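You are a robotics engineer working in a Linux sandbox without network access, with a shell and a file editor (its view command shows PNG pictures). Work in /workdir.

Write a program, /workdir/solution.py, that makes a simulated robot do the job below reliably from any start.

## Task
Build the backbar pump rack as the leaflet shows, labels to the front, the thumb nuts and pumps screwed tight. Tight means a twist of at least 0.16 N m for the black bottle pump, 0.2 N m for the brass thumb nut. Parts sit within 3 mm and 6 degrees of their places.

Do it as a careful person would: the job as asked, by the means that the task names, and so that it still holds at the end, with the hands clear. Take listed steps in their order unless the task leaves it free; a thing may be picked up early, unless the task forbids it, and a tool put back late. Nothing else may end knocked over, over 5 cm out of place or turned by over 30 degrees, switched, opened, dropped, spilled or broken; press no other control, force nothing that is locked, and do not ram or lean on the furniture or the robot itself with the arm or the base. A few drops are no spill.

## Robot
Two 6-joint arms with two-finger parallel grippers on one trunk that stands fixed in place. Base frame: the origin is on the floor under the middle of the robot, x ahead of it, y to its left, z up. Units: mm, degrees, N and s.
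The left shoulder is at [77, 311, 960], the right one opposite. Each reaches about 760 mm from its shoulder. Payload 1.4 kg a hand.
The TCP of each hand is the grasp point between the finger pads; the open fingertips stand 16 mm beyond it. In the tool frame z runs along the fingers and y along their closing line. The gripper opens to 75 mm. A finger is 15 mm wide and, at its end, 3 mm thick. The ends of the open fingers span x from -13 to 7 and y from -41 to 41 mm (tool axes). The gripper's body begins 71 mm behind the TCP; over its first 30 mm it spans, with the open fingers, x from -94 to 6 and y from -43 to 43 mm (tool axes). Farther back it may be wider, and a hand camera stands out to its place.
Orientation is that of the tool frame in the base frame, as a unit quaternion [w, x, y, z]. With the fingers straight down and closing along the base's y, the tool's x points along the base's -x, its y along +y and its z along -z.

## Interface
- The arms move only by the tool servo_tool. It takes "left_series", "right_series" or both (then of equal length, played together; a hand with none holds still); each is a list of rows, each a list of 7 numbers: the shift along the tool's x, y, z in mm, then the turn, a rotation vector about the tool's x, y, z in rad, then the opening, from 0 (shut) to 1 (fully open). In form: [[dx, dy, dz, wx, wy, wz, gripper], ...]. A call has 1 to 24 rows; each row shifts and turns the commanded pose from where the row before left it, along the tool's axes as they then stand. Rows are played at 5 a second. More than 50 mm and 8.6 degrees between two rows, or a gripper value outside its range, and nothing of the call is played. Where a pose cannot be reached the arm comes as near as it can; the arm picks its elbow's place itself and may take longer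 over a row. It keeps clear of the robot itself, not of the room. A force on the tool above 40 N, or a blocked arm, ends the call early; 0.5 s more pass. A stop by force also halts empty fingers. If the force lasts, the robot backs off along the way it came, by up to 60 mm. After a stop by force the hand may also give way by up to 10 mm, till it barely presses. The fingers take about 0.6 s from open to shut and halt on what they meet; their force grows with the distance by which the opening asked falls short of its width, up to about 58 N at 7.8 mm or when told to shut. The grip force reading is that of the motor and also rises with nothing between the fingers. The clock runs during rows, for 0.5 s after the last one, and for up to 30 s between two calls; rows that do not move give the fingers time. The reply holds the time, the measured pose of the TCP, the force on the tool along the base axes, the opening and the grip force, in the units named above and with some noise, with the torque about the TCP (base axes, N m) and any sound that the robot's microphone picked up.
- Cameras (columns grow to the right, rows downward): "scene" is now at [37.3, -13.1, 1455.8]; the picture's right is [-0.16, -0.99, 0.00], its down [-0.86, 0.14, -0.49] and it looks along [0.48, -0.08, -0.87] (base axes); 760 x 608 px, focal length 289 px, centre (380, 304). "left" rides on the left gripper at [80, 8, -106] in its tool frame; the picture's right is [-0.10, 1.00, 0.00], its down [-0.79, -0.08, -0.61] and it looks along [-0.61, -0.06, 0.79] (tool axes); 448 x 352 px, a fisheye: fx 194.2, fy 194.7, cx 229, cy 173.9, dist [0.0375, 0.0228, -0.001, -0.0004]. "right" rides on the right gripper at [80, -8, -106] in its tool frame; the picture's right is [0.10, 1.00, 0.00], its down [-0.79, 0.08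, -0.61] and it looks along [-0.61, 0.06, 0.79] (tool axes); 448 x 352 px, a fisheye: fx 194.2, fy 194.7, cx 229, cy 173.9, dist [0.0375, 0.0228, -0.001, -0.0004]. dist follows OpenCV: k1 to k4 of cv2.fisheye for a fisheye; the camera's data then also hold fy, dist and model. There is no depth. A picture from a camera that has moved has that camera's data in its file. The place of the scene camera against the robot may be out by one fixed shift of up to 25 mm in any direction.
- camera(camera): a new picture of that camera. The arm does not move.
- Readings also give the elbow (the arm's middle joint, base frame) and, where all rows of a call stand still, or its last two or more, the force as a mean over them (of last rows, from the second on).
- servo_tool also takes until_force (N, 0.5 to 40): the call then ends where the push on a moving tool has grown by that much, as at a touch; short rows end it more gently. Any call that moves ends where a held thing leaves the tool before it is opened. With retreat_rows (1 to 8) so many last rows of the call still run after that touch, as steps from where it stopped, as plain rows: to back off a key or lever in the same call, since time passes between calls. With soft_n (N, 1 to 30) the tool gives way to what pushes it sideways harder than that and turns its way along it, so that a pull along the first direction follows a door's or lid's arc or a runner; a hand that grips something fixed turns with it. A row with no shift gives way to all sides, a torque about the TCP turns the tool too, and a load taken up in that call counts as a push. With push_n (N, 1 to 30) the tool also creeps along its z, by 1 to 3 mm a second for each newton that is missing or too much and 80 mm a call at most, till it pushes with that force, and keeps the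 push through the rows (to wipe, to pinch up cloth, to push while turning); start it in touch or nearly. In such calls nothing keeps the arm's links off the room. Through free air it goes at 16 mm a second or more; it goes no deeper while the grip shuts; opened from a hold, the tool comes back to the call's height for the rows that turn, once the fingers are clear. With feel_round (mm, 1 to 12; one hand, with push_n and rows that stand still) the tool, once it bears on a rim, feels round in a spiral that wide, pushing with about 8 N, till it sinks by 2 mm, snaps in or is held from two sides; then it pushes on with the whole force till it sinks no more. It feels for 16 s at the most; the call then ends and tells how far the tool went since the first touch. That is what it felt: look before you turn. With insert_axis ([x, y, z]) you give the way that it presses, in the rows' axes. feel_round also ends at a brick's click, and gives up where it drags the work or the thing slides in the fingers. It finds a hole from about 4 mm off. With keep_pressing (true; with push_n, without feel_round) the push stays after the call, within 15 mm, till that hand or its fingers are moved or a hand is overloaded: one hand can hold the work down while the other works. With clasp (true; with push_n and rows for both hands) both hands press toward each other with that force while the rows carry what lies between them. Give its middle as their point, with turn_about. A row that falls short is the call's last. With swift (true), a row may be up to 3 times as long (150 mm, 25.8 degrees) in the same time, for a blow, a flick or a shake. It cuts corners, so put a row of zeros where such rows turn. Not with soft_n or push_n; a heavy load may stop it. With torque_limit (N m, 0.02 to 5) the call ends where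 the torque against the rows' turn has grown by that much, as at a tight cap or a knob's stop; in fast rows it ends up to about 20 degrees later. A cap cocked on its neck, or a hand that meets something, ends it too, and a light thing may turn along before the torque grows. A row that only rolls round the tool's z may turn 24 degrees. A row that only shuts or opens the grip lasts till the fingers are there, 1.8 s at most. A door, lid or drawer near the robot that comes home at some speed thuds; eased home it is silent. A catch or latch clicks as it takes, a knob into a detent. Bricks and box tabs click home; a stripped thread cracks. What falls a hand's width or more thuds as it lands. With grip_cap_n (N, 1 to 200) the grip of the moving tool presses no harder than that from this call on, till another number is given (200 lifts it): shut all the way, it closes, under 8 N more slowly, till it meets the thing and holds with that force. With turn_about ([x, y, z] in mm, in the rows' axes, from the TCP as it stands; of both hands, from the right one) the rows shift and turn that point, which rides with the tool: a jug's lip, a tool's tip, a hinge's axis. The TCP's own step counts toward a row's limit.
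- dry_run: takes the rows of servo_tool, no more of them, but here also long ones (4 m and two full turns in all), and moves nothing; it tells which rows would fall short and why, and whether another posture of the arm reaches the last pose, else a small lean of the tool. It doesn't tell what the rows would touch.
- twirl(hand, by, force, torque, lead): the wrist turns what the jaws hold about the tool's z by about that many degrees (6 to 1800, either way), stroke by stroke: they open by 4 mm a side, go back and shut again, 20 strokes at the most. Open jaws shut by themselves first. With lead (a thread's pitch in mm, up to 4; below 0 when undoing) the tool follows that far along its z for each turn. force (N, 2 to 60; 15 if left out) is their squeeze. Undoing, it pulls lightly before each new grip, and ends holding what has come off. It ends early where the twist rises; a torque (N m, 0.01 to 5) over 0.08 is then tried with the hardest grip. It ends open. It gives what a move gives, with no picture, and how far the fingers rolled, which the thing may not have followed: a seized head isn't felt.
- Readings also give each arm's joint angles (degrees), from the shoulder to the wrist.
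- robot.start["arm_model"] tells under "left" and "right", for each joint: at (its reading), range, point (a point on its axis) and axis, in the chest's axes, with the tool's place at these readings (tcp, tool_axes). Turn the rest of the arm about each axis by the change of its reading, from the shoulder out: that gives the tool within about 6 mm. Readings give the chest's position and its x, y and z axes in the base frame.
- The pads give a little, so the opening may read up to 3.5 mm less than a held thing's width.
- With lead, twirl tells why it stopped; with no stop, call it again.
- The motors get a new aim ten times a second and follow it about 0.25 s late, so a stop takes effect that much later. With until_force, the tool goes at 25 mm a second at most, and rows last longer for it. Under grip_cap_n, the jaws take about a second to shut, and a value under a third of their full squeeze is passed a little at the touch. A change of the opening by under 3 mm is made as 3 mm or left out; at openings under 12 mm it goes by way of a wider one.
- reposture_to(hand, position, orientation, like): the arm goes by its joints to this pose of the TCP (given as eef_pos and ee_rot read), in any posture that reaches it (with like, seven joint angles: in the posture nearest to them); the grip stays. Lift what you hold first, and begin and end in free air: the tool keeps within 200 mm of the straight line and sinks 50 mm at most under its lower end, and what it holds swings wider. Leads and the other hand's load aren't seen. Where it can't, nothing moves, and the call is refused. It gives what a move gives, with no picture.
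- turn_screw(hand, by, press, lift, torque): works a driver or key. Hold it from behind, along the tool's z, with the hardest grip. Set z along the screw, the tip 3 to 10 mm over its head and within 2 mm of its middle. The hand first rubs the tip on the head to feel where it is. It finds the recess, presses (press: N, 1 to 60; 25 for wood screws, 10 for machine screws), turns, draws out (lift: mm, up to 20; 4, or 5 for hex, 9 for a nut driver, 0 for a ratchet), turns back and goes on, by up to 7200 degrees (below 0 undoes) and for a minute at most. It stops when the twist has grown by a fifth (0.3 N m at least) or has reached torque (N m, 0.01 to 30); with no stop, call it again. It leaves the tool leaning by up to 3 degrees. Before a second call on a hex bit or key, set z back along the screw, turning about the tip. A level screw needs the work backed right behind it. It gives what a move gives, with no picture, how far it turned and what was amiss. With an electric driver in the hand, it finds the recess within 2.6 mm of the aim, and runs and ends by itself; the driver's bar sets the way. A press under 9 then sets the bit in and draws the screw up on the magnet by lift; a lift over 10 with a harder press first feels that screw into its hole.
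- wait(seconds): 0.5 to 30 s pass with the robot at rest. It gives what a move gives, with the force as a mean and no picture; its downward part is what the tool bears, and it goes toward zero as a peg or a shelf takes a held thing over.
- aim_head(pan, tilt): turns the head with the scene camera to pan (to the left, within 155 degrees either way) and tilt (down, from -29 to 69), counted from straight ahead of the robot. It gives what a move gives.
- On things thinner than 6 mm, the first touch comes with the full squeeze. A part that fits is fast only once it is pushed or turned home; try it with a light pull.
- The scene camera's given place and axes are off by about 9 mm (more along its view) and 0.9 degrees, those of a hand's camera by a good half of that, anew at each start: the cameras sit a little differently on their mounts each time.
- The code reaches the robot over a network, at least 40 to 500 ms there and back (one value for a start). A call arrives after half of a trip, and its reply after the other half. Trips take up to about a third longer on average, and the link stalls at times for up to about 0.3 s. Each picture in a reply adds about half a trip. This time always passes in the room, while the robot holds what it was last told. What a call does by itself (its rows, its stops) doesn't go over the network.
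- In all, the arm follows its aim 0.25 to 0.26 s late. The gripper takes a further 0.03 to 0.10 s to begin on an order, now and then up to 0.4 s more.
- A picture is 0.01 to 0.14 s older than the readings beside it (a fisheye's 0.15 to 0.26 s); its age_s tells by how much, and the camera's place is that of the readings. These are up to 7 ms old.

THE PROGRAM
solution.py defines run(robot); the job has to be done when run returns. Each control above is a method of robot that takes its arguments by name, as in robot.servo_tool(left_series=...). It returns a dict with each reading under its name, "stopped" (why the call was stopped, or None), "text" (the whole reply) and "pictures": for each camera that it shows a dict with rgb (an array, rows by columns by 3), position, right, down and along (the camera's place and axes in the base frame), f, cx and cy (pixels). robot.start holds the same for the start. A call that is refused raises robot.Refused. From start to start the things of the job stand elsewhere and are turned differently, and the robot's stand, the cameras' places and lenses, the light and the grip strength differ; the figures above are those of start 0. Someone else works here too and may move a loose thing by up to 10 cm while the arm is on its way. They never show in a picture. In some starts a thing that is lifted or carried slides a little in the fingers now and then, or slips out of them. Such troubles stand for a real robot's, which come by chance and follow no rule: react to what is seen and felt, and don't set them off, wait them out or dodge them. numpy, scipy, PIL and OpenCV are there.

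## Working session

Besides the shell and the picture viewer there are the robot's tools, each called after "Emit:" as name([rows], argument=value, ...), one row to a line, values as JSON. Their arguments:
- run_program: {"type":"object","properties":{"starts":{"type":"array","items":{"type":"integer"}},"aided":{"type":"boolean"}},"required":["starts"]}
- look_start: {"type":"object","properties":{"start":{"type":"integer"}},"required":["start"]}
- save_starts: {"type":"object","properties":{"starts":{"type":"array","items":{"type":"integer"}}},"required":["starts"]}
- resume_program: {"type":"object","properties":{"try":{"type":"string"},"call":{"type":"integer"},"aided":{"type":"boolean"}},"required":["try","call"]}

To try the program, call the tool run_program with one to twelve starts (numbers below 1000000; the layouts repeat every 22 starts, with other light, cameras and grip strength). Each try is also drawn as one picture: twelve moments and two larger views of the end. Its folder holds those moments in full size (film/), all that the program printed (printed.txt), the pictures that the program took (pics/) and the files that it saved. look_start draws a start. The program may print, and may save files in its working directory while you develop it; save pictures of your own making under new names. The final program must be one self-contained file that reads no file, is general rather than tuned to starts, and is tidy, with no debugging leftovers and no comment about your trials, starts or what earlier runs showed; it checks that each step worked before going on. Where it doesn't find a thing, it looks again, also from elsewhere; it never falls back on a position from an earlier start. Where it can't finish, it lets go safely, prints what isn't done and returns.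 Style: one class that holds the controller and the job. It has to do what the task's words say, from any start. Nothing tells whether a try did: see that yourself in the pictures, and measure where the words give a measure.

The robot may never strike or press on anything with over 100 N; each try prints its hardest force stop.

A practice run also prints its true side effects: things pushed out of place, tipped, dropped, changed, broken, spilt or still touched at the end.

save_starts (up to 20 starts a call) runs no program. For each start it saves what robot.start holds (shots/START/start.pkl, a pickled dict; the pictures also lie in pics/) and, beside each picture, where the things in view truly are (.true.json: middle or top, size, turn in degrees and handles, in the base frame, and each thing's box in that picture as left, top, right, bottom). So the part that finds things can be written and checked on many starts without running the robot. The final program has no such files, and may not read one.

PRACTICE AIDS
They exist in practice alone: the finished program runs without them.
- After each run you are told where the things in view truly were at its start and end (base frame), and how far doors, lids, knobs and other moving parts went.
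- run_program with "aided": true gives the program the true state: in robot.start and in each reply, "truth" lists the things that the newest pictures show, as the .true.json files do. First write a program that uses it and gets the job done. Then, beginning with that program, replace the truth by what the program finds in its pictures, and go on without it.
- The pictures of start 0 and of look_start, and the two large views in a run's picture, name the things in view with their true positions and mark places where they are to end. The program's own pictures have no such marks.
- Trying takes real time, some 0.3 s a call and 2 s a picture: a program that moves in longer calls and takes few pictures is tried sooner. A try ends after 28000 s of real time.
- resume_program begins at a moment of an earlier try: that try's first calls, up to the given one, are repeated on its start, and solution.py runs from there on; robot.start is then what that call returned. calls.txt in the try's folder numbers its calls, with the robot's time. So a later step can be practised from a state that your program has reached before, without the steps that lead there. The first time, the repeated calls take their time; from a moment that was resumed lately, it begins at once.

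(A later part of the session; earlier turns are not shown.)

```bash
cd /workdir; cat src/10_geometry.py src/20_camera.py
```

```text
"""Builds the backbar pump rack with two soft arms.

The arms are calibrated from their own cameras, every part is located by fitting
its shape to the pictures, and every step is looked at again before the next.
Lengths are in mm and angles in degrees.
"""
import copy
import functools
import itertools

import cv2
import numpy as np
from scipy import ndimage, sparse
from scipy.spatial import ConvexHull
from scipy.spatial.transform import Rotation

# ------------------------------------------------------------------ poses

X, Y, Z = np.eye(3)


def unit(v):
    v = np.asarray(v, float)
    return v / (np.linalg.norm(v, axis=-1, keepdims=True) + 1e-12)


def wrap(angle, period=360):
    return (angle + period / 2) % period - period / 2


def shift(x=0.0, y=0.0, z=0.0):
    x, y, z = np.broadcast_arrays(x, y, z)
    pose = np.tile(np.eye(4), x.shape + (1, 1))
    pose[..., 0, 3], pose[..., 1, 3], pose[..., 2, 3] = x, y, z
    return pose


def turn(axis, angle):
    """Pose turned about the axis 0, 1 or 2; angle may be an array."""
    angle = np.radians(angle)
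    pose = np.tile(np.eye(4), np.shape(angle) + (1, 1))
    i, j = (axis + 1) % 3, (axis + 2) % 3
    pose[..., i, i] = pose[..., j, j] = np.cos(angle)
    pose[..., j, i], pose[..., i, j] = np.sin(angle), -np.sin(angle)
    return pose


def flat_pose(x, y, z, yaw=0.0):
    return shift(x, y, z) @ turn(2, yaw)


def inverse(pose):
    return np.linalg.inv(pose)


def apply(pose, points):
    return np.asarray(points, float) @ np.swapaxes(pose[..., :3, :3], -1, -2) + (
        pose[..., None, :3, 3] if np.ndim(points) > 1 else pose[..., :3, 3])


def from_twist(twist):
    pose = shift(*twist[:3])
    pose[:3, :3] = Rotation.from_rotvec(twist[3:], degrees=True).as_matrix()
    return pose


def to_twist(pose):
    return np.r_[pose[:3, 3], Rotation.from_matrix(pose[:3, :3]).as_rotvec(degrees=True)]


def yaw_of(pose):
    return np.degrees(np.arctan2(pose[1, 0], pose[0, 0]))


def lean_of(pose):
    return np.degrees(np.arccos(np.clip(pose[2, 2], -1, 1)))


def between(start, end, step, swing):
    """Poses along the straight way from start to end, without start."""
    twist = to_twist(inverse(start) @ end)
    count = int(np.ceil(max(np.linalg.norm(twist[:3]) / step, np.linalg.norm(twist[3:]) / swing, 1e-6)))
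    return np.array([start @ from_twist(twist * (i + 1) / count) for i in range(count)])


def pointing(azimuth, tilt):
    """Tool with a level closing line, its fingers tilted from straight down toward azimuth."""
    return turn(2, azimuth) @ turn(1, 180 - np.asarray(tilt, float))


# ------------------------------------------------------------------ arms

SIDE = {"left": 1, "right": -1}
JOINT_MIN = np.array([-148.0, -88, 2, -88, 2, -118])
JOINT_MAX = np.array([173.0, 118, 175, 88, 178, 118])
UPPER_ARM, FOREARM, WRIST, FLANGE = 264.0, (245.0, 60.0), 74.0, (166.3, -44.0)
FRICTION = np.array([0.3, 1.05, 0.75, 0.6, 0.55, 0.45])  # how far a joint trails its command
DROOP = np.array([0.0, 0.0, -0.2, 0.0, 0.0, 0.0])
STIFFNESS = np.array([80.0, 80, 80, 40, 10, 10])  # N m per rad
OPEN = 75.0
BACKLASH = np.array([0.12, 0.06, 0.03, 0.03, 0.08, 0.05])
FLEX = np.array([0.0, 0.045, 0.1, 0.4, 0.5, 0.3])  # degrees per N m
ERROR_SPREAD = np.r_[0.8, 0.4, 0.5, 2, 2, 3.5,  # the joints' zeros
                     0.6, 0.6, 0.6, 0.35, 0.35, 0.35,  # the camera's seat
                     7, 4, 4, 0.3, 0.6, 0.1]  # the shoulder's seat


def shoulder(hand):
    return np.array([60.0, 300.0 * SIDE[hand], 960.0])


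def links(hand, joints):
    """Frames of the six joints and of the tool."""
    side, q = SIDE[hand], np.moveaxis(np.asarray(joints, float), -1, 0)
    steps = (shift(*shoulder(hand)) @ turn(2, -side * q[0]),
             shift(20) @ turn(1, q[1]),
             shift(z=UPPER_ARM) @ turn(1, q[2] - 90),
             shift(FOREARM[0], 0, FOREARM[1]) @ turn(1, q[3]),
             shift(WRIST) @ turn(2, side * (q[4] - 90)),
             turn(0, -side * q[5]),
             shift(FLANGE[0], 0, FLANGE[1]) @ turn(1, 90))
    return list(itertools.accumulate(steps, np.matmul))


def forward(hand, joints):
    return links(hand, joints)[-1]


def solve_arm(hand, pose):
    """Joint angles for tool poses, and what is to spare of reach and joint ranges."""
    side, fore = SIDE[hand], np.hypot(*FOREARM)
    wrist = pose[..., :3, 3] - FLANGE[0] * pose[..., :3, 2] + FLANGE[1] * pose[..., :3, 0] - shoulder(hand)
    azimuth = np.degrees(np.arctan2(wrist[..., 1], wrist[..., 0]))
    local = turn(2, -azimuth) @ pose
    pitch = wrap(np.degrees(np.arctan2(-local[..., 2, 2], local[..., 0, 2])) - 90) + 90
    yaw = np.degrees(np.arcsin(np.clip(local[..., 1, 2], -1, 1)))
    out = np.hypot(wrist[..., 0], wrist[..., 1]) - 20 - WRIST * np.cos(np.radians(pitch))
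    up = wrist[..., 2] + WRIST * np.sin(np.radians(pitch))
    span = np.hypot(out, up)

    def corner(a, b, c):
        return np.degrees(np.arccos(np.clip((a * a + b * b - c * c) / (2 * a * b), -1, 1)))

    lift = np.degrees(np.arctan2(out, up)) - corner(UPPER_ARM, span, fore)
    elbow = 180 - corner(UPPER_ARM, fore, span) + np.degrees(np.arctan2(FOREARM[1], FOREARM[0]))
    rest = turn(2, -yaw) @ turn(1, -pitch) @ local
    roll = -side * np.degrees(np.arctan2(rest[..., 2, 1], rest[..., 1, 1]))
    joints = np.stack([-side * azimuth, lift, elbow, pitch - lift - elbow + 90, 90 + side * yaw, roll], -1)
    in_range = np.minimum(joints - JOINT_MIN, JOINT_MAX - joints).min(-1)
    return joints, np.minimum(UPPER_ARM + fore - span, 2 * in_range)


def jacobian(hand, joints, point):
    """Shift of a point that rides with the tool, and the tool's turn, per degree of each joint."""
    side, frames = SIDE[hand], links(hand, joints)
    axes = np.array([f[:3, :3] @ a for f, a in zip(frames, (-side * Z, Y, Y, Y, side * Z, -side * X))])
    arms = point - np.array([f[:3, 3] for f in frames[:6]])
    return np.r_[np.radians(np.cross(axes, arms).T), axes.T]


def sag(hand, joints):
    """How far the links bend under their own weight, joint by joint."""
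    frames = links(hand, joints)
    masses = ((1.15, frames[2][:3, 3], 2), (0.9, frames[3][:3, 3], 3), (0.9, apply(frames[6], [-40, 0, -120]), 6))
    torque = sum(-9.81e-3 * kg * np.degrees(jacobian(hand, joints, at)[2]) * (np.arange(6) < carried_by)
                 for kg, at, carried_by in masses)
    return FLEX * torque


# ------------------------------------------------------------------ cameras

class View:
    """A picture with its lens and the pose of its camera."""

    def __init__(self, picture, hand=None):
        self.rgb, self.hand = np.ascontiguousarray(picture["rgb"], np.uint8), hand
        self.focal = np.array([picture["f"], picture.get("fy", picture["f"])])
        self.centre = np.array([picture["cx"], picture["cy"]])
        self.fisheye = picture.get("dist")
        left, _, right = np.linalg.svd(np.array([picture["right"], picture["down"], picture["along"]], float).T)
        self.pose = shift(*picture["position"])
        self.pose[:3, :3] = left @ right
        self.joints = self.opening = self.mount = None

    @property
    def blind(self):
        """The solids of the camera's own gripper."""
        if self.mount is None:
            return np.zeros((0, 10, 4))
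        return Part("gripper", gripper_shape(round(self.opening)), self.pose @ inverse(self.mount)).planes(1.2)

    def _stretch(self, angle):
        return 1 + sum(k * angle ** (2 * i + 2) for i, k in enumerate(self.fisheye))

    def lens(self, points):
        """Pixels of points given in the camera's frame."""
        if self.fisheye is None:
            scale = 1 / np.maximum(points[..., 2], 1e-3)
        else:
            radius = np.hypot(points[..., 0], points[..., 1]) + 1e-9
            angle = np.arctan2(radius, points[..., 2])
            scale = angle * self._stretch(np.minimum(angle, 1.6)) / radius
        return points[..., :2] * scale[..., None] * self.focal + self.centre

    def project(self, points):
        return self.lens((np.asarray(points, float) - self.pose[:3, 3]) @ self.pose[:3, :3])

    def bearings(self, pixels):
        """Unit rays through pixels, in the camera's frame."""
        plane = (np.asarray(pixels, float) - self.centre) / self.focal
        radius = np.linalg.norm(plane, axis=-1, keepdims=True) + 1e-9
        angle = np.arctan(radius)
        if self.fisheye is not None:
            for _ in range(10):
                angle = radius / self._stretch(angle)
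        return np.concatenate([plane * np.sin(angle) / radius, np.cos(angle)], -1)

    def on_level(self, pixels, height):
        rays = self.bearings(pixels) @ self.pose[:3, :3].T
        return self.pose[:3, 3] + rays * (height - self.pose[2, 3]) / np.minimum(rays[..., 2:], -1e-3)

    def inside(self, pixels, border=3):
        height, width = self.rgb.shape[:2]
        ok = np.all((pixels >= border) & (pixels <= [width - 1 - border, height - 1 - border]), -1)
        if self.fisheye is not None:
            ok &= np.linalg.norm(pixels - self.centre, axis=-1) < LENS_CIRCLE - border
        return ok

    def open_sight(self):
        """1 where the picture shows the room, 0 where it shows the camera's own gripper or nothing."""
        height, width = self.rgb.shape[:2]
        pixels = np.stack(np.meshgrid(np.arange(2, width, 4), np.arange(2, height, 4)), -1).reshape(-1, 2)
        clear = self.inside(pixels) & ~hidden(apply(self.pose, 500 * self.bearings(pixels)), self.pose[:3, 3], self.blind)
        return cv2.resize(clear.reshape(height // 4, -1).astype(np.float32), (width, height), interpolation=cv2.INTER_NEAREST)


LENS_CIRCLE = 226


def find_features(view, mask):
    sift = cv2.SIFT_create(1200, contrastThreshold=0.015, enable_precise_upscale=True)
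    points, codes = sift.detectAndCompute(cv2.cvtColor(view.rgb, cv2.COLOR_RGB2GRAY), mask.astype(np.uint8))
    if codes is None:
        return np.zeros((0, 2)), np.zeros((0, 128), np.float32)
    pixels = np.array([p.pt for p in points])
    first = np.unique(pixels.round(2), axis=0, return_index=True)[1]
    return pixels[first], np.sqrt(codes[first] / codes[first].sum(1, keepdims=True))


def match_features(first, second):
    """Index pairs of features that are each other's clear best."""
    if min(len(first), len(second)) < 2:
        return np.zeros((0, 2), int)
    gap = np.sqrt(np.maximum(2 - 2 * first @ second.T, 0))
    best, two = gap.argmin(1), np.partition(gap, 1, axis=1)
    clear = (two[:, 0] < 0.78 * two[:, 1]) & (gap.argmin(0)[best] == np.arange(len(best)))
    return np.c_[np.flatnonzero(clear), best[clear]]


def landmarks(views, pixels, matches, tolerance):
    """Chains matches into points in space; gives the points and rows of view, point, pixel."""
    first = np.r_[0, np.cumsum([len(p) for p in pixels])]
    owner = np.repeat(np.arange(len(views)), np.diff(first))
    rays = np.concatenate([v.bearings(p) @ v.pose[:3, :3].T for v, p in zip(views, pixels)])
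    eyes = np.array([v.pose[:3, 3] for v in views])[owner]
    a, b = np.concatenate([m + first[[i, j]] for (i, j), m in matches.items()]).T
    meet = np.abs(np.sum(unit(np.cross(eyes[b] - eyes[a], rays[a])) * rays[b], 1)) < tolerance
    graph = sparse.coo_matrix((np.ones(meet.sum()), (a[meet], b[meet])), (len(rays),) * 2)
    count, chain = sparse.csgraph.connected_components(graph, directed=False)
    across = np.eye(3) - rays[:, :, None] * rays[:, None]
    normal, pull = np.tile(1e-9 * np.eye(3), (count, 1, 1)), np.zeros((count, 3, 1))
    np.add.at(normal, chain, across)
    np.add.at(pull, chain, across @ eyes[:, :, None])
    points = np.linalg.solve(normal, pull)[..., 0]
    depth = np.sum((points[chain] - eyes) * rays, 1)
    miss = np.linalg.norm(np.cross(points[chain] - eyes, rays), axis=1)
    size = np.bincount(chain)
    good = size >= 3
    good &= np.bincount(np.unique(np.c_[chain, owner], axis=0)[:, 0]) == size
    good[chain[(depth < 60) | (depth > 8000) | (miss > 1.2 * tolerance * depth)]] = False
    used = good[chain]
    return points[good], owner[used], (np.cumsum(good) - 1)[chain[used]], np.concatenate(pixels)[used]


def reduce_bundle(views, points, seen_in, seen_point, seen_at):
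    """Normal equations for steps of the cameras, and a function that lets the points follow them."""
    poses = np.array([v.pose for v in views])[seen_in]
    local = np.einsum("nji,nj->ni", poses[:, :3, :3], points[seen_point] - poses[:, :3, 3])
    nudged = local[:, None] + np.r_[np.zeros((1, 3)), 0.01 * np.eye(3)]
    pixels = np.zeros((len(local), 4, 2))
    for i, view in enumerate(views):
        pixels[seen_in == i] = view.lens(nudged[seen_in == i])
    miss = seen_at - pixels[:, 0]
    error = np.linalg.norm(miss, axis=1)
    weight = 1 / (0.35 * np.hypot(1, error / max(0.4, 2 * np.median(error))))
    slope = (pixels[:, 1:] - pixels[:, :1]).transpose(0, 2, 1) / 0.01 * weight[:, None, None]
    miss = (miss * weight[:, None]).ravel()

    def blocks(values, column, columns):
        size = (2 * len(values), values.shape[2] * columns)
        return sparse.bsr_matrix((values, column, np.arange(len(values) + 1)), size).tocsr()

    by_camera = blocks(np.concatenate([-slope, np.radians(np.cross(slope, local[:, None]))], 2), seen_in, len(views))
    slope = slope @ poses[:, :3, :3].transpose(0, 2, 1)
    by_point = blocks(slope, seen_point, len(points))
    own = np.zeros((len(points), 3, 3))
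    np.add.at(own, seen_point, slope.transpose(0, 2, 1) @ slope)
    own += 1e-5 * np.trace(own, axis1=1, axis2=2)[:, None, None] * np.eye(3)
    own = sparse.bsr_matrix((np.linalg.inv(own), np.arange(len(points)), np.arange(len(points) + 1))).tocsr()
    mixed, pull = by_camera.T @ by_point, by_point.T @ miss

    def follow(step):
        move = (own @ (pull - mixed.T @ step)).reshape(-1, 3)
        limit = 0.4 * np.linalg.norm(points - poses[:, :3, 3].mean(0), axis=1, keepdims=True)
        return points + move * np.minimum(1, limit / (np.linalg.norm(move, axis=1, keepdims=True) + 1e-9))

    normal = (by_camera.T @ by_camera - mixed @ own @ mixed.T).toarray()
    return normal, by_camera.T @ miss - mixed @ (own @ pull), follow, np.median(error)
```

```bash
cd /workdir; cat src/30_shapes.py src/40_fitting.py
```

```text
# ------------------------------------------------------------------ shapes

class Shape:
    """Convex solids for hiding and bumping, and samples along the edges for fitting.

    A sample is a point, its edge's direction, the two faces that meet there and the edge's radius.
    """

    def __init__(self, colour=None):
        self.colour, self.samples = colour, np.zeros((0, 13))
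        self.solids, self.bounds, self.skin = np.zeros((0, 10, 4)), np.zeros((0, 2, 3)), np.zeros((0, 3))

    @staticmethod
    def count(length):
        return int(np.ceil(1.3 * np.sqrt(length)))

    def solid(self, corners):
        corners = np.array(corners, float)
        planes = np.unique(ConvexHull(corners).equations.round(4) * [1, 1, 1, -1] + 0.0, axis=0)
        self.solids = np.r_[self.solids, np.resize(planes, (1, 10, 4))]
        self.bounds = np.r_[self.bounds, [[corners.min(0), corners.max(0)]]]
        touches = np.abs(corners @ planes[:, :3].T - planes[:, 3]) < 0.1
        lines = [np.linspace(corners[a], corners[b], 2 + int(np.linalg.norm(corners[a] - corners[b]) / 8))[1:-1]
                 for a, b in np.argwhere(np.triu(touches.astype(int) @ touches.T, 1) >= 2)]
        self.skin = np.concatenate([self.skin, corners] + lines)
        return self

    def block(self, *spans):
        return self.solid(list(itertools.product(*spans)))

    def prism(self, x, y, zs, radius):
        ring = apply(turn(2, np.arange(8) * 45.0 + 22.5), 1.04 * radius * X)
        return self.solid(np.r_[ring + [x, y, zs[0]], ring + [x, y, zs[1]]])

    def edge(self, points, direction, face, other, radius=0.0):
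        columns = np.broadcast_arrays(points, direction, face, other)
        self.samples = np.r_[self.samples, np.c_[np.hstack(columns), np.full(len(points), radius)]]
        return self

    def line(self, start, end, face, other, radius=0.0):
        start, end = np.asarray(start, float), np.asarray(end, float)
        count = self.count(np.linalg.norm(end - start))
        points = start + (np.arange(count)[:, None] + 0.5) / count * (end - start)
        return self.edge(points, unit(end - start), face, other, radius)

    def outline(self, *spans, radius=0.0, corner=0.0, sense=1, axes=(0, 1, 2), ends=(0, 1)):
        """Edges of a box; radius rounds them all, corner the upright ones; sense -1 makes it a recess."""
        spans = np.array(spans, float)
        for axis in axes:
            i, j = (axis + 1) % 3, (axis + 2) % 3
            rounding, short = (max(radius, corner), radius) if axis == 2 else (radius, max(radius, corner))
            for a, b in itertools.product((0, 1), repeat=2):
                if axis == 2 or (a if i == 2 else b) in ends:
                    faces = np.eye(3)[[i, j]] * [[2 * a - 1], [2 * b - 1]]
                    middle = spans[[i, j], [a, b]] @ np.abs(faces) - rounding * faces.sum(0)
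                    start, end = middle + np.outer(spans[axis] + [short, -short], np.eye(3)[axis])
                    self.line(start, end, *(faces * [sense, sense, 1]), rounding)
        return self

    def box(self, *spans, **rounding):
        return self.block(*spans).outline(*spans, **rounding)

    def recess(self, xs, ys, top):
        return self.outline(xs, ys, (top, top), sense=-1, axes=(0, 1), ends=(1,))

    def rim(self, x, y, z, radius, face=1, sense=1):
        out = apply(turn(2, np.linspace(0, 360, 2 * self.count(6 * radius), endpoint=False)), X)
        return self.edge([x, y, z] + radius * out, np.cross(Z, out), face * Z, sense * out)

    def rod(self, x, y, zs, radius, rims=(0, 1)):
        for way in (1, -1):
            self.line(*[[x, y, z] for z in zs[::way]], 0 * Z, 0 * Z, radius)
        for end in rims:
            self.rim(x, y, zs[end], radius, 2 * end - 1)
        return self.prism(x, y, zs, radius)


class Part:
    """A thing with a shape and a pose."""

    def __init__(self, name, shape, pose):
        self.name, self.shape, self.pose = name, shape, pose

    def planes(self, grown=0.0):
        planes = self.shape.solids.copy()
        planes[..., :3] = planes[..., :3] @ self.pose[:3, :3].T
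        planes[..., 3] += planes[..., :3] @ self.pose[:3, 3] + grown
        return planes


def about(middle, size):
    return middle - size / 2, middle + size / 2


# The parts' frames lie under their middles, with the axes of the rack when they are in place:
# x to the back, y to the left, z up.
COLOURS = ("purple", "orange", "green")
PITCH, POST_Y = 72.0, 123.0
POCKET_X, PAN_X, SLOT_X = 42.0, -23.0, -66.3
BASE_TOP, BLOCK_TOP, RAIL_TOP, POST_TOP, STUD_TOP = 6.2, 27.5, 18.1, 107.4, 121.3
NECK_TOP, PLATE, TUBE = 123.3, 4.6, 96.0
STAND_TOP, STAND_PITCH, REST_TOP, HOLDER_FLOOR = 103.0, 75.0, 14.7, 4.6


def rack_shape():
    shape = Shape("grey").box((-75, 75), (-135, 135), (0, BASE_TOP))
    shape.box(about(POCKET_X, 60.4), about(0, 208.2), (BASE_TOP, BLOCK_TOP))
    shape.box(about(SLOT_X + 0.2, 16.2), about(0, 207.8), (BASE_TOP, RAIL_TOP))
    for y in (-PITCH, 0, PITCH):
        shape.recess(about(POCKET_X, 49.5), about(y, 49.5), BLOCK_TOP)
        shape.recess(about(SLOT_X, 6.4), about(y, 51.3), RAIL_TOP)
    for side in (-1, 1):
        shape.rod(POCKET_X, side * POST_Y, (BASE_TOP, POST_TOP), 7, rims=(1,))
        shape.rod(POCKET_X, side * POST_Y, (POST_TOP, STUD_TOP), 2.3, rims=(1,))
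        for x, y in ((28.6, 85), (-28.6, 85), (0, 104.1)):
            shape.prism(PAN_X + x, side * y, (BASE_TOP, 15), 2.5)
    return shape


def bottle_shape(colour):
    shape = Shape(colour).box(about(0, 46.4), about(0, 46.4), (0, 97.6), radius=3.5)
    return shape.rod(0, 0, (100, NECK_TOP), 11.3, rims=(1,)).rim(0, 0, NECK_TOP, 9.6, sense=-1)


def keeper_shape():
    shape = Shape("grey").box(about(0, 40), about(0, 270), (0, PLATE))
    for y, radius in ((-POST_Y, 3.4), (-PITCH, 13.2), (0, 13.2), (PITCH, 13.2), (POST_Y, 3.4)):
        shape.rim(0, y, PLATE, radius, sense=-1)
    return shape


def pump_shape():
    shape = Shape("black").rod(0, 0, (0, 17.8), 16).rod(0, 0, (19.5, 24.2), 9, rims=(1,))
    shape.rod(0, 0, (24.2, 33.4), 4.5, rims=()).rod(0, 0, (33.4, 42), 11.3)
    return shape.box((-27.7, -11), about(0, 7.6), (35.3, 41.6), radius=1).prism(0, 0, (-TUBE, 0), 2)


def pan_shape():
    shape = Shape("black").outline(about(0, 48.6), about(0, 199), (0, 16.6), radius=1, corner=3)
    for side in (-1, 1):
        shape.block(about(side * 23, 2.6), about(0, 199), (0, 16.6))
        shape.block(about(0, 48.6), about(side * 98.2, 2.6), (0, 16.6))
    return shape.block(about(0, 46), about(0, 196), (0, 2))


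def grate_shape():
    shape = Shape("grey").outline(about(0, 39.8), about(0, 187.6), (11, 11), axes=(0, 1), ends=(1,))
    return shape.block(about(0, 39.8), about(0, 187.6), (0, 11)).rod(0, 0, (11, 25.6), 6.2)


def stand_shape():
    shape = Shape("wood").box(about(0, 226), about(0, 46), (STAND_TOP - 5, STAND_TOP))
    for side in (-1, 1):
        shape.block(about(side * 110, 6), about(0, 46), (0, STAND_TOP - 5))
    return shape


def leaflet_shape():
    sheet = Shape("grey").box((0, 2), about(0, 420), (0, 297))
    tip = turn(1, 28)
    sheet.samples[:, :12] = (sheet.samples[:, :12].reshape(-1, 3) @ tip[:3, :3].T).reshape(-1, 12)
    shape = Shape("grey").solid([(x, y, z) for x, z in ((0, 0), (140, 262), (190, 0)) for y in (-210, 210)])
    shape.samples = sheet.samples
    return shape


SHAPES = {"rack": rack_shape(), "keeper": keeper_shape(), "pump": pump_shape(), "pan": pan_shape(),
          "grate": grate_shape(), "stand": stand_shape(), "leaflet": leaflet_shape(),
          "nut": Shape("brass").rod(0, 0, (0, 13.3), 12.9).rim(0, 0, 13.3, 3.05, sense=-1),
          "holder": Shape("wood").box(about(0, 32), about(0, 224), (0, 16)),
          "rest": Shape("wood").block(about(0, 44), about(0, 212), (0, REST_TOP - 0.5)),
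          "table": Shape().block((-260, 380), about(0, 900), (-40, 0)),
          **{f"{colour} bottle": bottle_shape(colour) for colour in COLOURS},
          **{f"{colour} tag": Shape(colour).box(about(0, 4.6), about(0, 49.6), (0, 36)) for colour in COLOURS}}


@functools.lru_cache(maxsize=200)
def gripper_shape(opening, margin=0.0):
    """Fingers, body, wrist and camera in the tool's frame; all but the fingers are grown by margin."""
    shape = Shape("black")
    sections = ((16, -4, 7, 2.5), (-12, -26, 7.5, 7), (-68, -78, 8, 29))  # z, least and most x, thickness
    for side in (-1, 1):
        for pair in (sections[:2], sections[1:]):
            shape.solid([(x, side * (opening / 2 + y), z) for z, *xs, thick in pair for x in xs for y in (0, thick)])
    grown = np.array([-margin, margin])
    shape.block(*(np.array([(-94, 6), (-46, 46), (-100, -65)]) + grown))
    shape.block(*(np.array([(-75, -13), (-31, 31), (-220, -100)]) + grown))
    if margin:
        shape.block(*(np.array([(-13, 78), (-14, 14), (-130, -116)]) + grown))
        cube = list(itertools.product(*(np.array([(-12, 12), (-20, 20), (-12, 12)]) + grown)))
        shape.solid(apply(shift(87, 0, -116) @ turn(1, -37.6), cube))
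    return shape


def finger_outline():
    """The silhouette of the open fingers and the wrist, as the hand's own camera sees it."""
    shape = Shape("black")
    outer = np.array([(7.15, 39.6, 14), (7.35, 44.2, -12.75), (8, 58.8, -49.7)])
    inner = np.array([(-4.85, 37.1, 13), (-16.5, 37.3, 0.95), (-51.6, 39.35, -40)])
    for side in (-1, 1):
        for corners, facing in ((outer, side), (inner, -side)):
            for start, end in zip(corners, corners[1:]):
                shape.line(start * [1, side, 1], end * [1, side, 1], X, facing * Y)
        shape.line((7.15, side * 37.5, 13.8), (7.15, side * 38.5, 13.8), X, Z)
        shape.line(*[(-43.1, 0, z) for z in (-95, -125)[::side]], 0 * Z, 0 * Z, 28.2)
    return shape


def depth_in(points, planes):
    """The least distance of points from solids; it is negative inside one."""
    if not len(points) or not len(planes):
        return np.inf
    flat = planes.transpose(1, 0, 2).reshape(-1, 4).astype(np.float32)
    return float((flat[:, :3] @ points.T.astype(np.float32) - flat[:, 3:]).reshape(10, -1).max(0).min())


def clearance(moving, poses, obstacles, enough=25.0):
    """For each pose of the tool, the gap between parts that ride with it and the table or the obstacles."""
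    skin = np.concatenate([apply(p.pose, p.shape.skin) for p in moving])
    planes = np.concatenate([p.planes() for p in moving])
    others = np.concatenate([apply(p.pose, p.shape.skin) for p in obstacles])
    solids = np.concatenate([p.planes() for p in obstacles])
    middle = np.concatenate([apply(p.pose, p.shape.bounds.mean(1)) for p in obstacles])
    half = np.concatenate([np.ptp(p.shape.bounds, axis=1) / 2 @ np.abs(p.pose[:3, :3]).T for p in obstacles]) + enough
    low, high, gaps = skin.min(0) - enough, skin.max(0) + enough, []
    for pose in poses:
        points, local = apply(pose, skin), apply(inverse(pose), others)
        near = np.all((middle + half > points.min(0)) & (middle - half < points.max(0)), 1)
        top = (middle + half)[near, 2].max(initial=0)
        gaps.append(min(enough, points[:, 2].min(), depth_in(points[points[:, 2] < top], solids[near]),
                        depth_in(local[np.all((local > low) & (local < high), 1)], planes)))
    return np.array(gaps)


# ------------------------------------------------------------------ fitting shapes to pictures

BLOOM = 0.58  # pixels by which a bright face eats into a black one


def ramp(value, start, end):
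    return np.clip((value - start) / (end - start), 0, 1)


def likeness(rgb, colour):
    """How well pixels go with a colour, from 0 to 1."""
    red, green, blue = np.moveaxis(np.log(rgb.astype(np.float32) + 6), -1, 0)
    warm, cool = red - green, blue - green
    if colour == "purple":
        return ramp(cool, 0.12, 0.3) * ramp(warm, 0.0, 0.15)
    if colour == "green":
        return ramp(warm, -0.15, -0.35) * ramp(cool, 0.05, -0.1)
    if colour == "orange":
        return ramp(warm, 0.25, 0.4) * ramp(cool, -0.5, -0.7)
    if colour == "brass":
        return np.maximum(ramp(cool, -0.45, -0.75), ramp(green, 5.3, 5.45))
    if colour == "wood":
        return ramp(warm - cool, 0.3, 0.5)
    grey = ramp(np.abs(warm - cool), 0.5, 0.3) * ramp(np.abs(warm + cool), 0.5, 0.3)
    if colour == "black":
        return ramp(green, 4.9, 4.4) * np.maximum(grey, ramp(green, 3.9, 3.4))
    return grey * ramp(green, 3.7, 4.2)


def hidden(points, eye, planes, own=False):
    """Whether solids lie between points and the eye; own solids don't hide what lies in them."""
    if not len(planes) or not len(points):
        return np.zeros(len(points), bool)
    flat = planes.reshape(-1, 4).astype(np.float32)
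    outside = points.astype(np.float32) @ flat[:, :3].T - flat[:, 3]
    rate = unit(eye - points).astype(np.float32) @ flat[:, :3].T
    meet = (-outside / np.where(np.abs(rate) < 1e-6, 1e-6, rate)).reshape(len(points), *planes.shape[:2])
    entering = (rate <= -1e-6).reshape(meet.shape)
    enter, leave = np.where(entering, meet, -1e6).max(2), np.where(entering, 1e6, meet).min(2)
    distance = np.linalg.norm(eye - points, axis=1, keepdims=True)
    return np.any((enter < leave) & ((enter if own else leave) > 0.8) & (enter < distance) & (leave < distance), 1)


def contour(part, view, blockers):
    """The part's edges that the view should show: points, pixels, outward pixel normals, pixels per mm."""
    samples, eye = part.shape.samples, view.pose[:3, 3]
    direction, face, other = (samples[:, i:i + 3] @ part.pose[:3, :3].T for i in (3, 6, 9))
    axis, radius = apply(part.pose, samples[:, :3]), samples[:, 12]
    out = unit(np.cross(direction, eye - axis))
    out *= np.where(np.sum(out * (face + other), 1, keepdims=True) < 0, -1, 1)
    facing = [np.sum(f * unit(eye - axis - radius[:, None] * f), 1) for f in (face, other)]
    shows = np.where(radius > 0, facing[0] * facing[1] <= 0, np.maximum(*facing) > 0.05)
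    slope = np.clip(radius / np.linalg.norm(np.cross(direction, eye - axis), axis=1), 0, 0.9)[:, None]
    toward = unit(eye - axis - direction * np.sum(direction * (eye - axis), 1, keepdims=True))
    points = axis + radius[:, None] * (out * np.sqrt(1 - slope ** 2) + toward * slope)
    pixels = view.project(points)
    index = np.flatnonzero(shows & view.inside(pixels))
    index = index[~hidden(points[index], eye, part.planes(-0.3), own=True)]
    others = [b.planes(-0.3) for b in blockers if b is not part] + [view.blind]
    index = index[~hidden(points[index], eye, np.concatenate(others))]
    points, pixels = points[index], pixels[index]
    motion = np.stack([view.project(points + 0.05 * e) - pixels for e in np.eye(3)], -1) / 0.05
    along = np.einsum("nij,nj->ni", motion, direction[index])
    normal = unit(along[:, ::-1] * [1, -1])
    gain = np.einsum("ni,nij->nj", normal, motion)
    sign = np.where(np.sum(gain * out[index], 1, keepdims=True) < 0, -1, 1)
    return index, points, pixels, normal * sign, gain * sign


def edge_strength(view, pixels, normal, reach, colour):
    """How much of an edge there is at half-pixel steps across each sample."""
    steps = np.arange(-2 * reach - 4, 2 * reach + 5)[None, :, None] / 2
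    across = (pixels[:, None] + steps * normal[:, None]).astype(np.float32)
    along = (normal[:, None, ::-1] * [1, -1]).astype(np.float32)
    rgb = view.rgb.astype(np.float32)
    profile = sum(cv2.remap(rgb, across + k * along, None, cv2.INTER_CUBIC, borderMode=cv2.BORDER_REPLICATE)
                  for k in (-1.1, 0, 1.1)).clip(0) / 3
    slope = 2 * np.sqrt(np.mean(ndimage.gaussian_filter1d(profile, 1.1, axis=1, order=1) ** 2, 2))[:, 4:-4]
    peak = np.ones(slope.shape, bool)
    peak[:, [0, -1]] = False
    peak[:, 1:-1] = (slope[:, 1:-1] >= slope[:, :-2]) & (slope[:, 1:-1] > slope[:, 2:])
    before, after = np.roll(slope, 1, 1), np.roll(slope, -1, 1)
    place = steps[:, 4:-4, 0] + 0.25 * (before - after) / np.minimum(before + after - 2 * slope, -1e-6)
    light = profile.mean(2) + 1
    place += BLOOM * (light[:, 7:-1] - light[:, 1:-7]) / (light[:, 7:-1] + light[:, 1:-7])
    gate = likeness(profile, colour) if colour else np.ones(light.shape)
    gate = (0.15 + 0.85 * np.maximum(gate[:, 1:-7], gate[:, 2:-6])) * view.inside(across[:, 4:-4])
    return np.where(peak, place, 0), peak * gate * slope ** 2 / (slope ** 2 + 7 ** 2) * (slope > 2.5)


def fit(loose, parts, views, blockers=(), rounds=3):
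    """Moves what is loose till the parts' edges lie on those in the views.

    loose lists groups as (parts or views, the frame they move in, spread of that twist).
    Gives for each part the share and the number of its samples that were found, and the twists' doubt.
    """
    spread = np.concatenate([group[2] for group in loose]) + 1e-4
    state, random = np.zeros(len(spread)), np.random.default_rng(0)
    for stage in range(rounds):
        sights = [(part, view, *contour(part, view, list(parts) + list(blockers))) for part in parts for view in views]
        sights = [s for s in sights if len(s[2])]
        if not sights:
            return np.zeros(len(parts)), np.zeros(len(parts)), spread
        slope = np.concatenate([np.hstack([
            (any(part is m for m in members) - any(view is m for m in members))
            * np.c_[gain @ frame[:3, :3], np.radians(np.cross(points - frame[:3, 3], gain)) @ frame[:3, :3]]
            for members, frame, _ in loose]) for part, view, _, points, _, _, gain in sights])
        width = np.percentile(np.linalg.norm(slope * spread, axis=1), 80) if stage == 0 else 0
        reach = int(np.clip(2.5 * width + 3, 3 if stage > 1 else 5, 40))
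        place, strength = map(np.concatenate, zip(*[
            edge_strength(view, pixels, normal, reach, part.shape.colour) for part, view, _, _, pixels, normal, _ in sights]))
        step = search(slope, strength, spread, width, random) if width > 0.8 else np.zeros(len(spread))
        for blur in (1.2, 1.0, 0.8, 0.6, 0.5, 0.5):
            miss = place - (slope @ step)[:, None]
            belief = strength * np.exp(-0.5 * (miss / blur) ** 2)
            best = belief.argmax(1)[:, None]
            weight, miss = (np.take_along_axis(a, best, 1)[:, 0] for a in (belief, miss))
            normal = slope.T @ (weight[:, None] * slope) + np.diag(spread ** -2)
            step += np.linalg.solve(normal, slope.T @ (weight * miss) - (state + step) / spread ** 2)
        state += step
        for (members, frame, _), twist in zip(loose, step.reshape(-1, 6)):
            for member in members:
                member.pose = frame @ from_twist(twist) @ inverse(frame) @ member.pose
    owner = np.concatenate([np.full(len(s[2]), [p is s[0] for p in parts].index(True)) for s in sights])
    found = np.bincount(owner, (strength * (np.abs(place - (slope @ step)[:, None]) < 0.9)).max(1), len(parts))
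    return found / np.maximum(np.bincount(owner, minlength=len(parts)), 1), found, np.sqrt(np.diag(np.linalg.inv(normal)))


def search(slope, strength, spread, width, random):
    """The step that puts most samples on edges, by drawing ever closer round the best so far."""
    rows = random.permutation(len(slope))[:400]
    slope, strength, middle = slope[rows], strength[rows], strength.shape[1] // 2
    steps, scale = random.normal(size=(1500, len(spread))) * spread, 1.0
    while True:
        blur = max(0.7, 0.3 * width * scale)
        table = strength.copy()
        for k in range(1, int(5 * blur)):
            near = strength[:, k:], strength[:, :-k]
            for into, source in zip((table[:, :-k], table[:, k:]), near):
                np.maximum(into, source * np.exp(-0.125 * (k / blur) ** 2), out=into)
        table[:, [0, -1]] = table.mean(1, keepdims=True)
        column = np.clip(np.rint(2 * steps @ slope.T).astype(int) + middle, 0, 2 * middle)
        score = table[np.arange(len(rows)), column].sum(1) - np.sum((steps / spread) ** 2, 1) * len(rows) / 400
        best = steps[np.argsort(-score)[:25]]
        if width * scale < 0.5:
            return best[0]
        scale *= 0.55
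        steps = np.r_[best, np.repeat(best, 24, 0) + random.normal(size=(600, len(spread))) * spread * scale * 0.5]


def template(shape):
    """Points within a shape, and points in a band round it, by which to know it from above."""
    random = np.random.default_rng(0)
    bounds = shape.bounds[shape.bounds[:, 1, 2] > 1]
    low, high = bounds[:, 0].min(0), bounds[:, 1].max(0)
    if high[2] < 30:
        low[2] = high[2] = min(high[2], 12) - 1
    points = random.uniform(low - [10, 10, 0], high + [10, 10, 0], (6000, 3))
    if high[2] > 30:
        points[:, 2] = np.maximum(np.round(points[:, 2] / 20) * 20, 5)
    outside = (points @ shape.solids[..., :3].transpose(0, 2, 1) - shape.solids[:, None, :, 3]).max(2).min(0)
    within = np.all((points[:, :2] > low[:2]) & (points[:, :2] < high[:2]), 1)
    return points[within if high[2] < 30 else outside < 0][:80], points[~within & (outside > 3)][:80]


def guesses(views, colour, inner, outer, middle, reach, yaws, count=4, cell=4):
    """The likeliest poses on the table of a template whose inner points have the colour and outer ones don't."""
    margin = int(np.abs(np.r_[inner, outer][:, :2]).sum(1).max() / cell) + 1
    size = (2 * np.asarray(reach) / cell).astype(int) + 1
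    xs, ys = (middle[i] - reach[i] + cell * np.arange(-margin, size[i] + margin) for i in (0, 1))
    masks = [(likeness(v.rgb, colour), v.open_sight()) for v in views]

    @functools.cache
    def level(height):
        grid = np.stack(np.broadcast_arrays(xs[:, None], ys, height), -1).astype(np.float32)
        total, weights = 0.003, 0.01
        for view, (like, clear) in zip(views, masks):
            pixels = view.project(grid).astype(np.float32)
            weight = cv2.remap(clear, pixels, None, cv2.INTER_NEAREST) * 1e5 / np.sum((grid - view.pose[:3, 3]) ** 2, -1)
            total, weights = total + weight * cv2.remap(like, pixels, None, cv2.INTER_LINEAR), weights + weight
        return (total / weights).astype(np.float32)

    def mean_at(points):
        cells = np.rint(points[:, :2] / cell).astype(int) + margin
        return sum(level(round(z))[i:i + size[0], j:j + size[1]] for (i, j), z in zip(cells, points[:, 2])) / len(points)

    score = np.array([mean_at(apply(turn(2, yaw), inner)) - mean_at(apply(turn(2, yaw), outer)) for yaw in yaws])
    found = []
    for _ in range(count):
        k, i, j = np.unravel_index(score.argmax(), score.shape)
        found.append((score[k, i, j], flat_pose(xs[i + margin], ys[j + margin], 0, yaws[k])))
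        score[:, max(i - 6, 0):i + 7, max(j - 6, 0):j + 7] = -1
    return found
```

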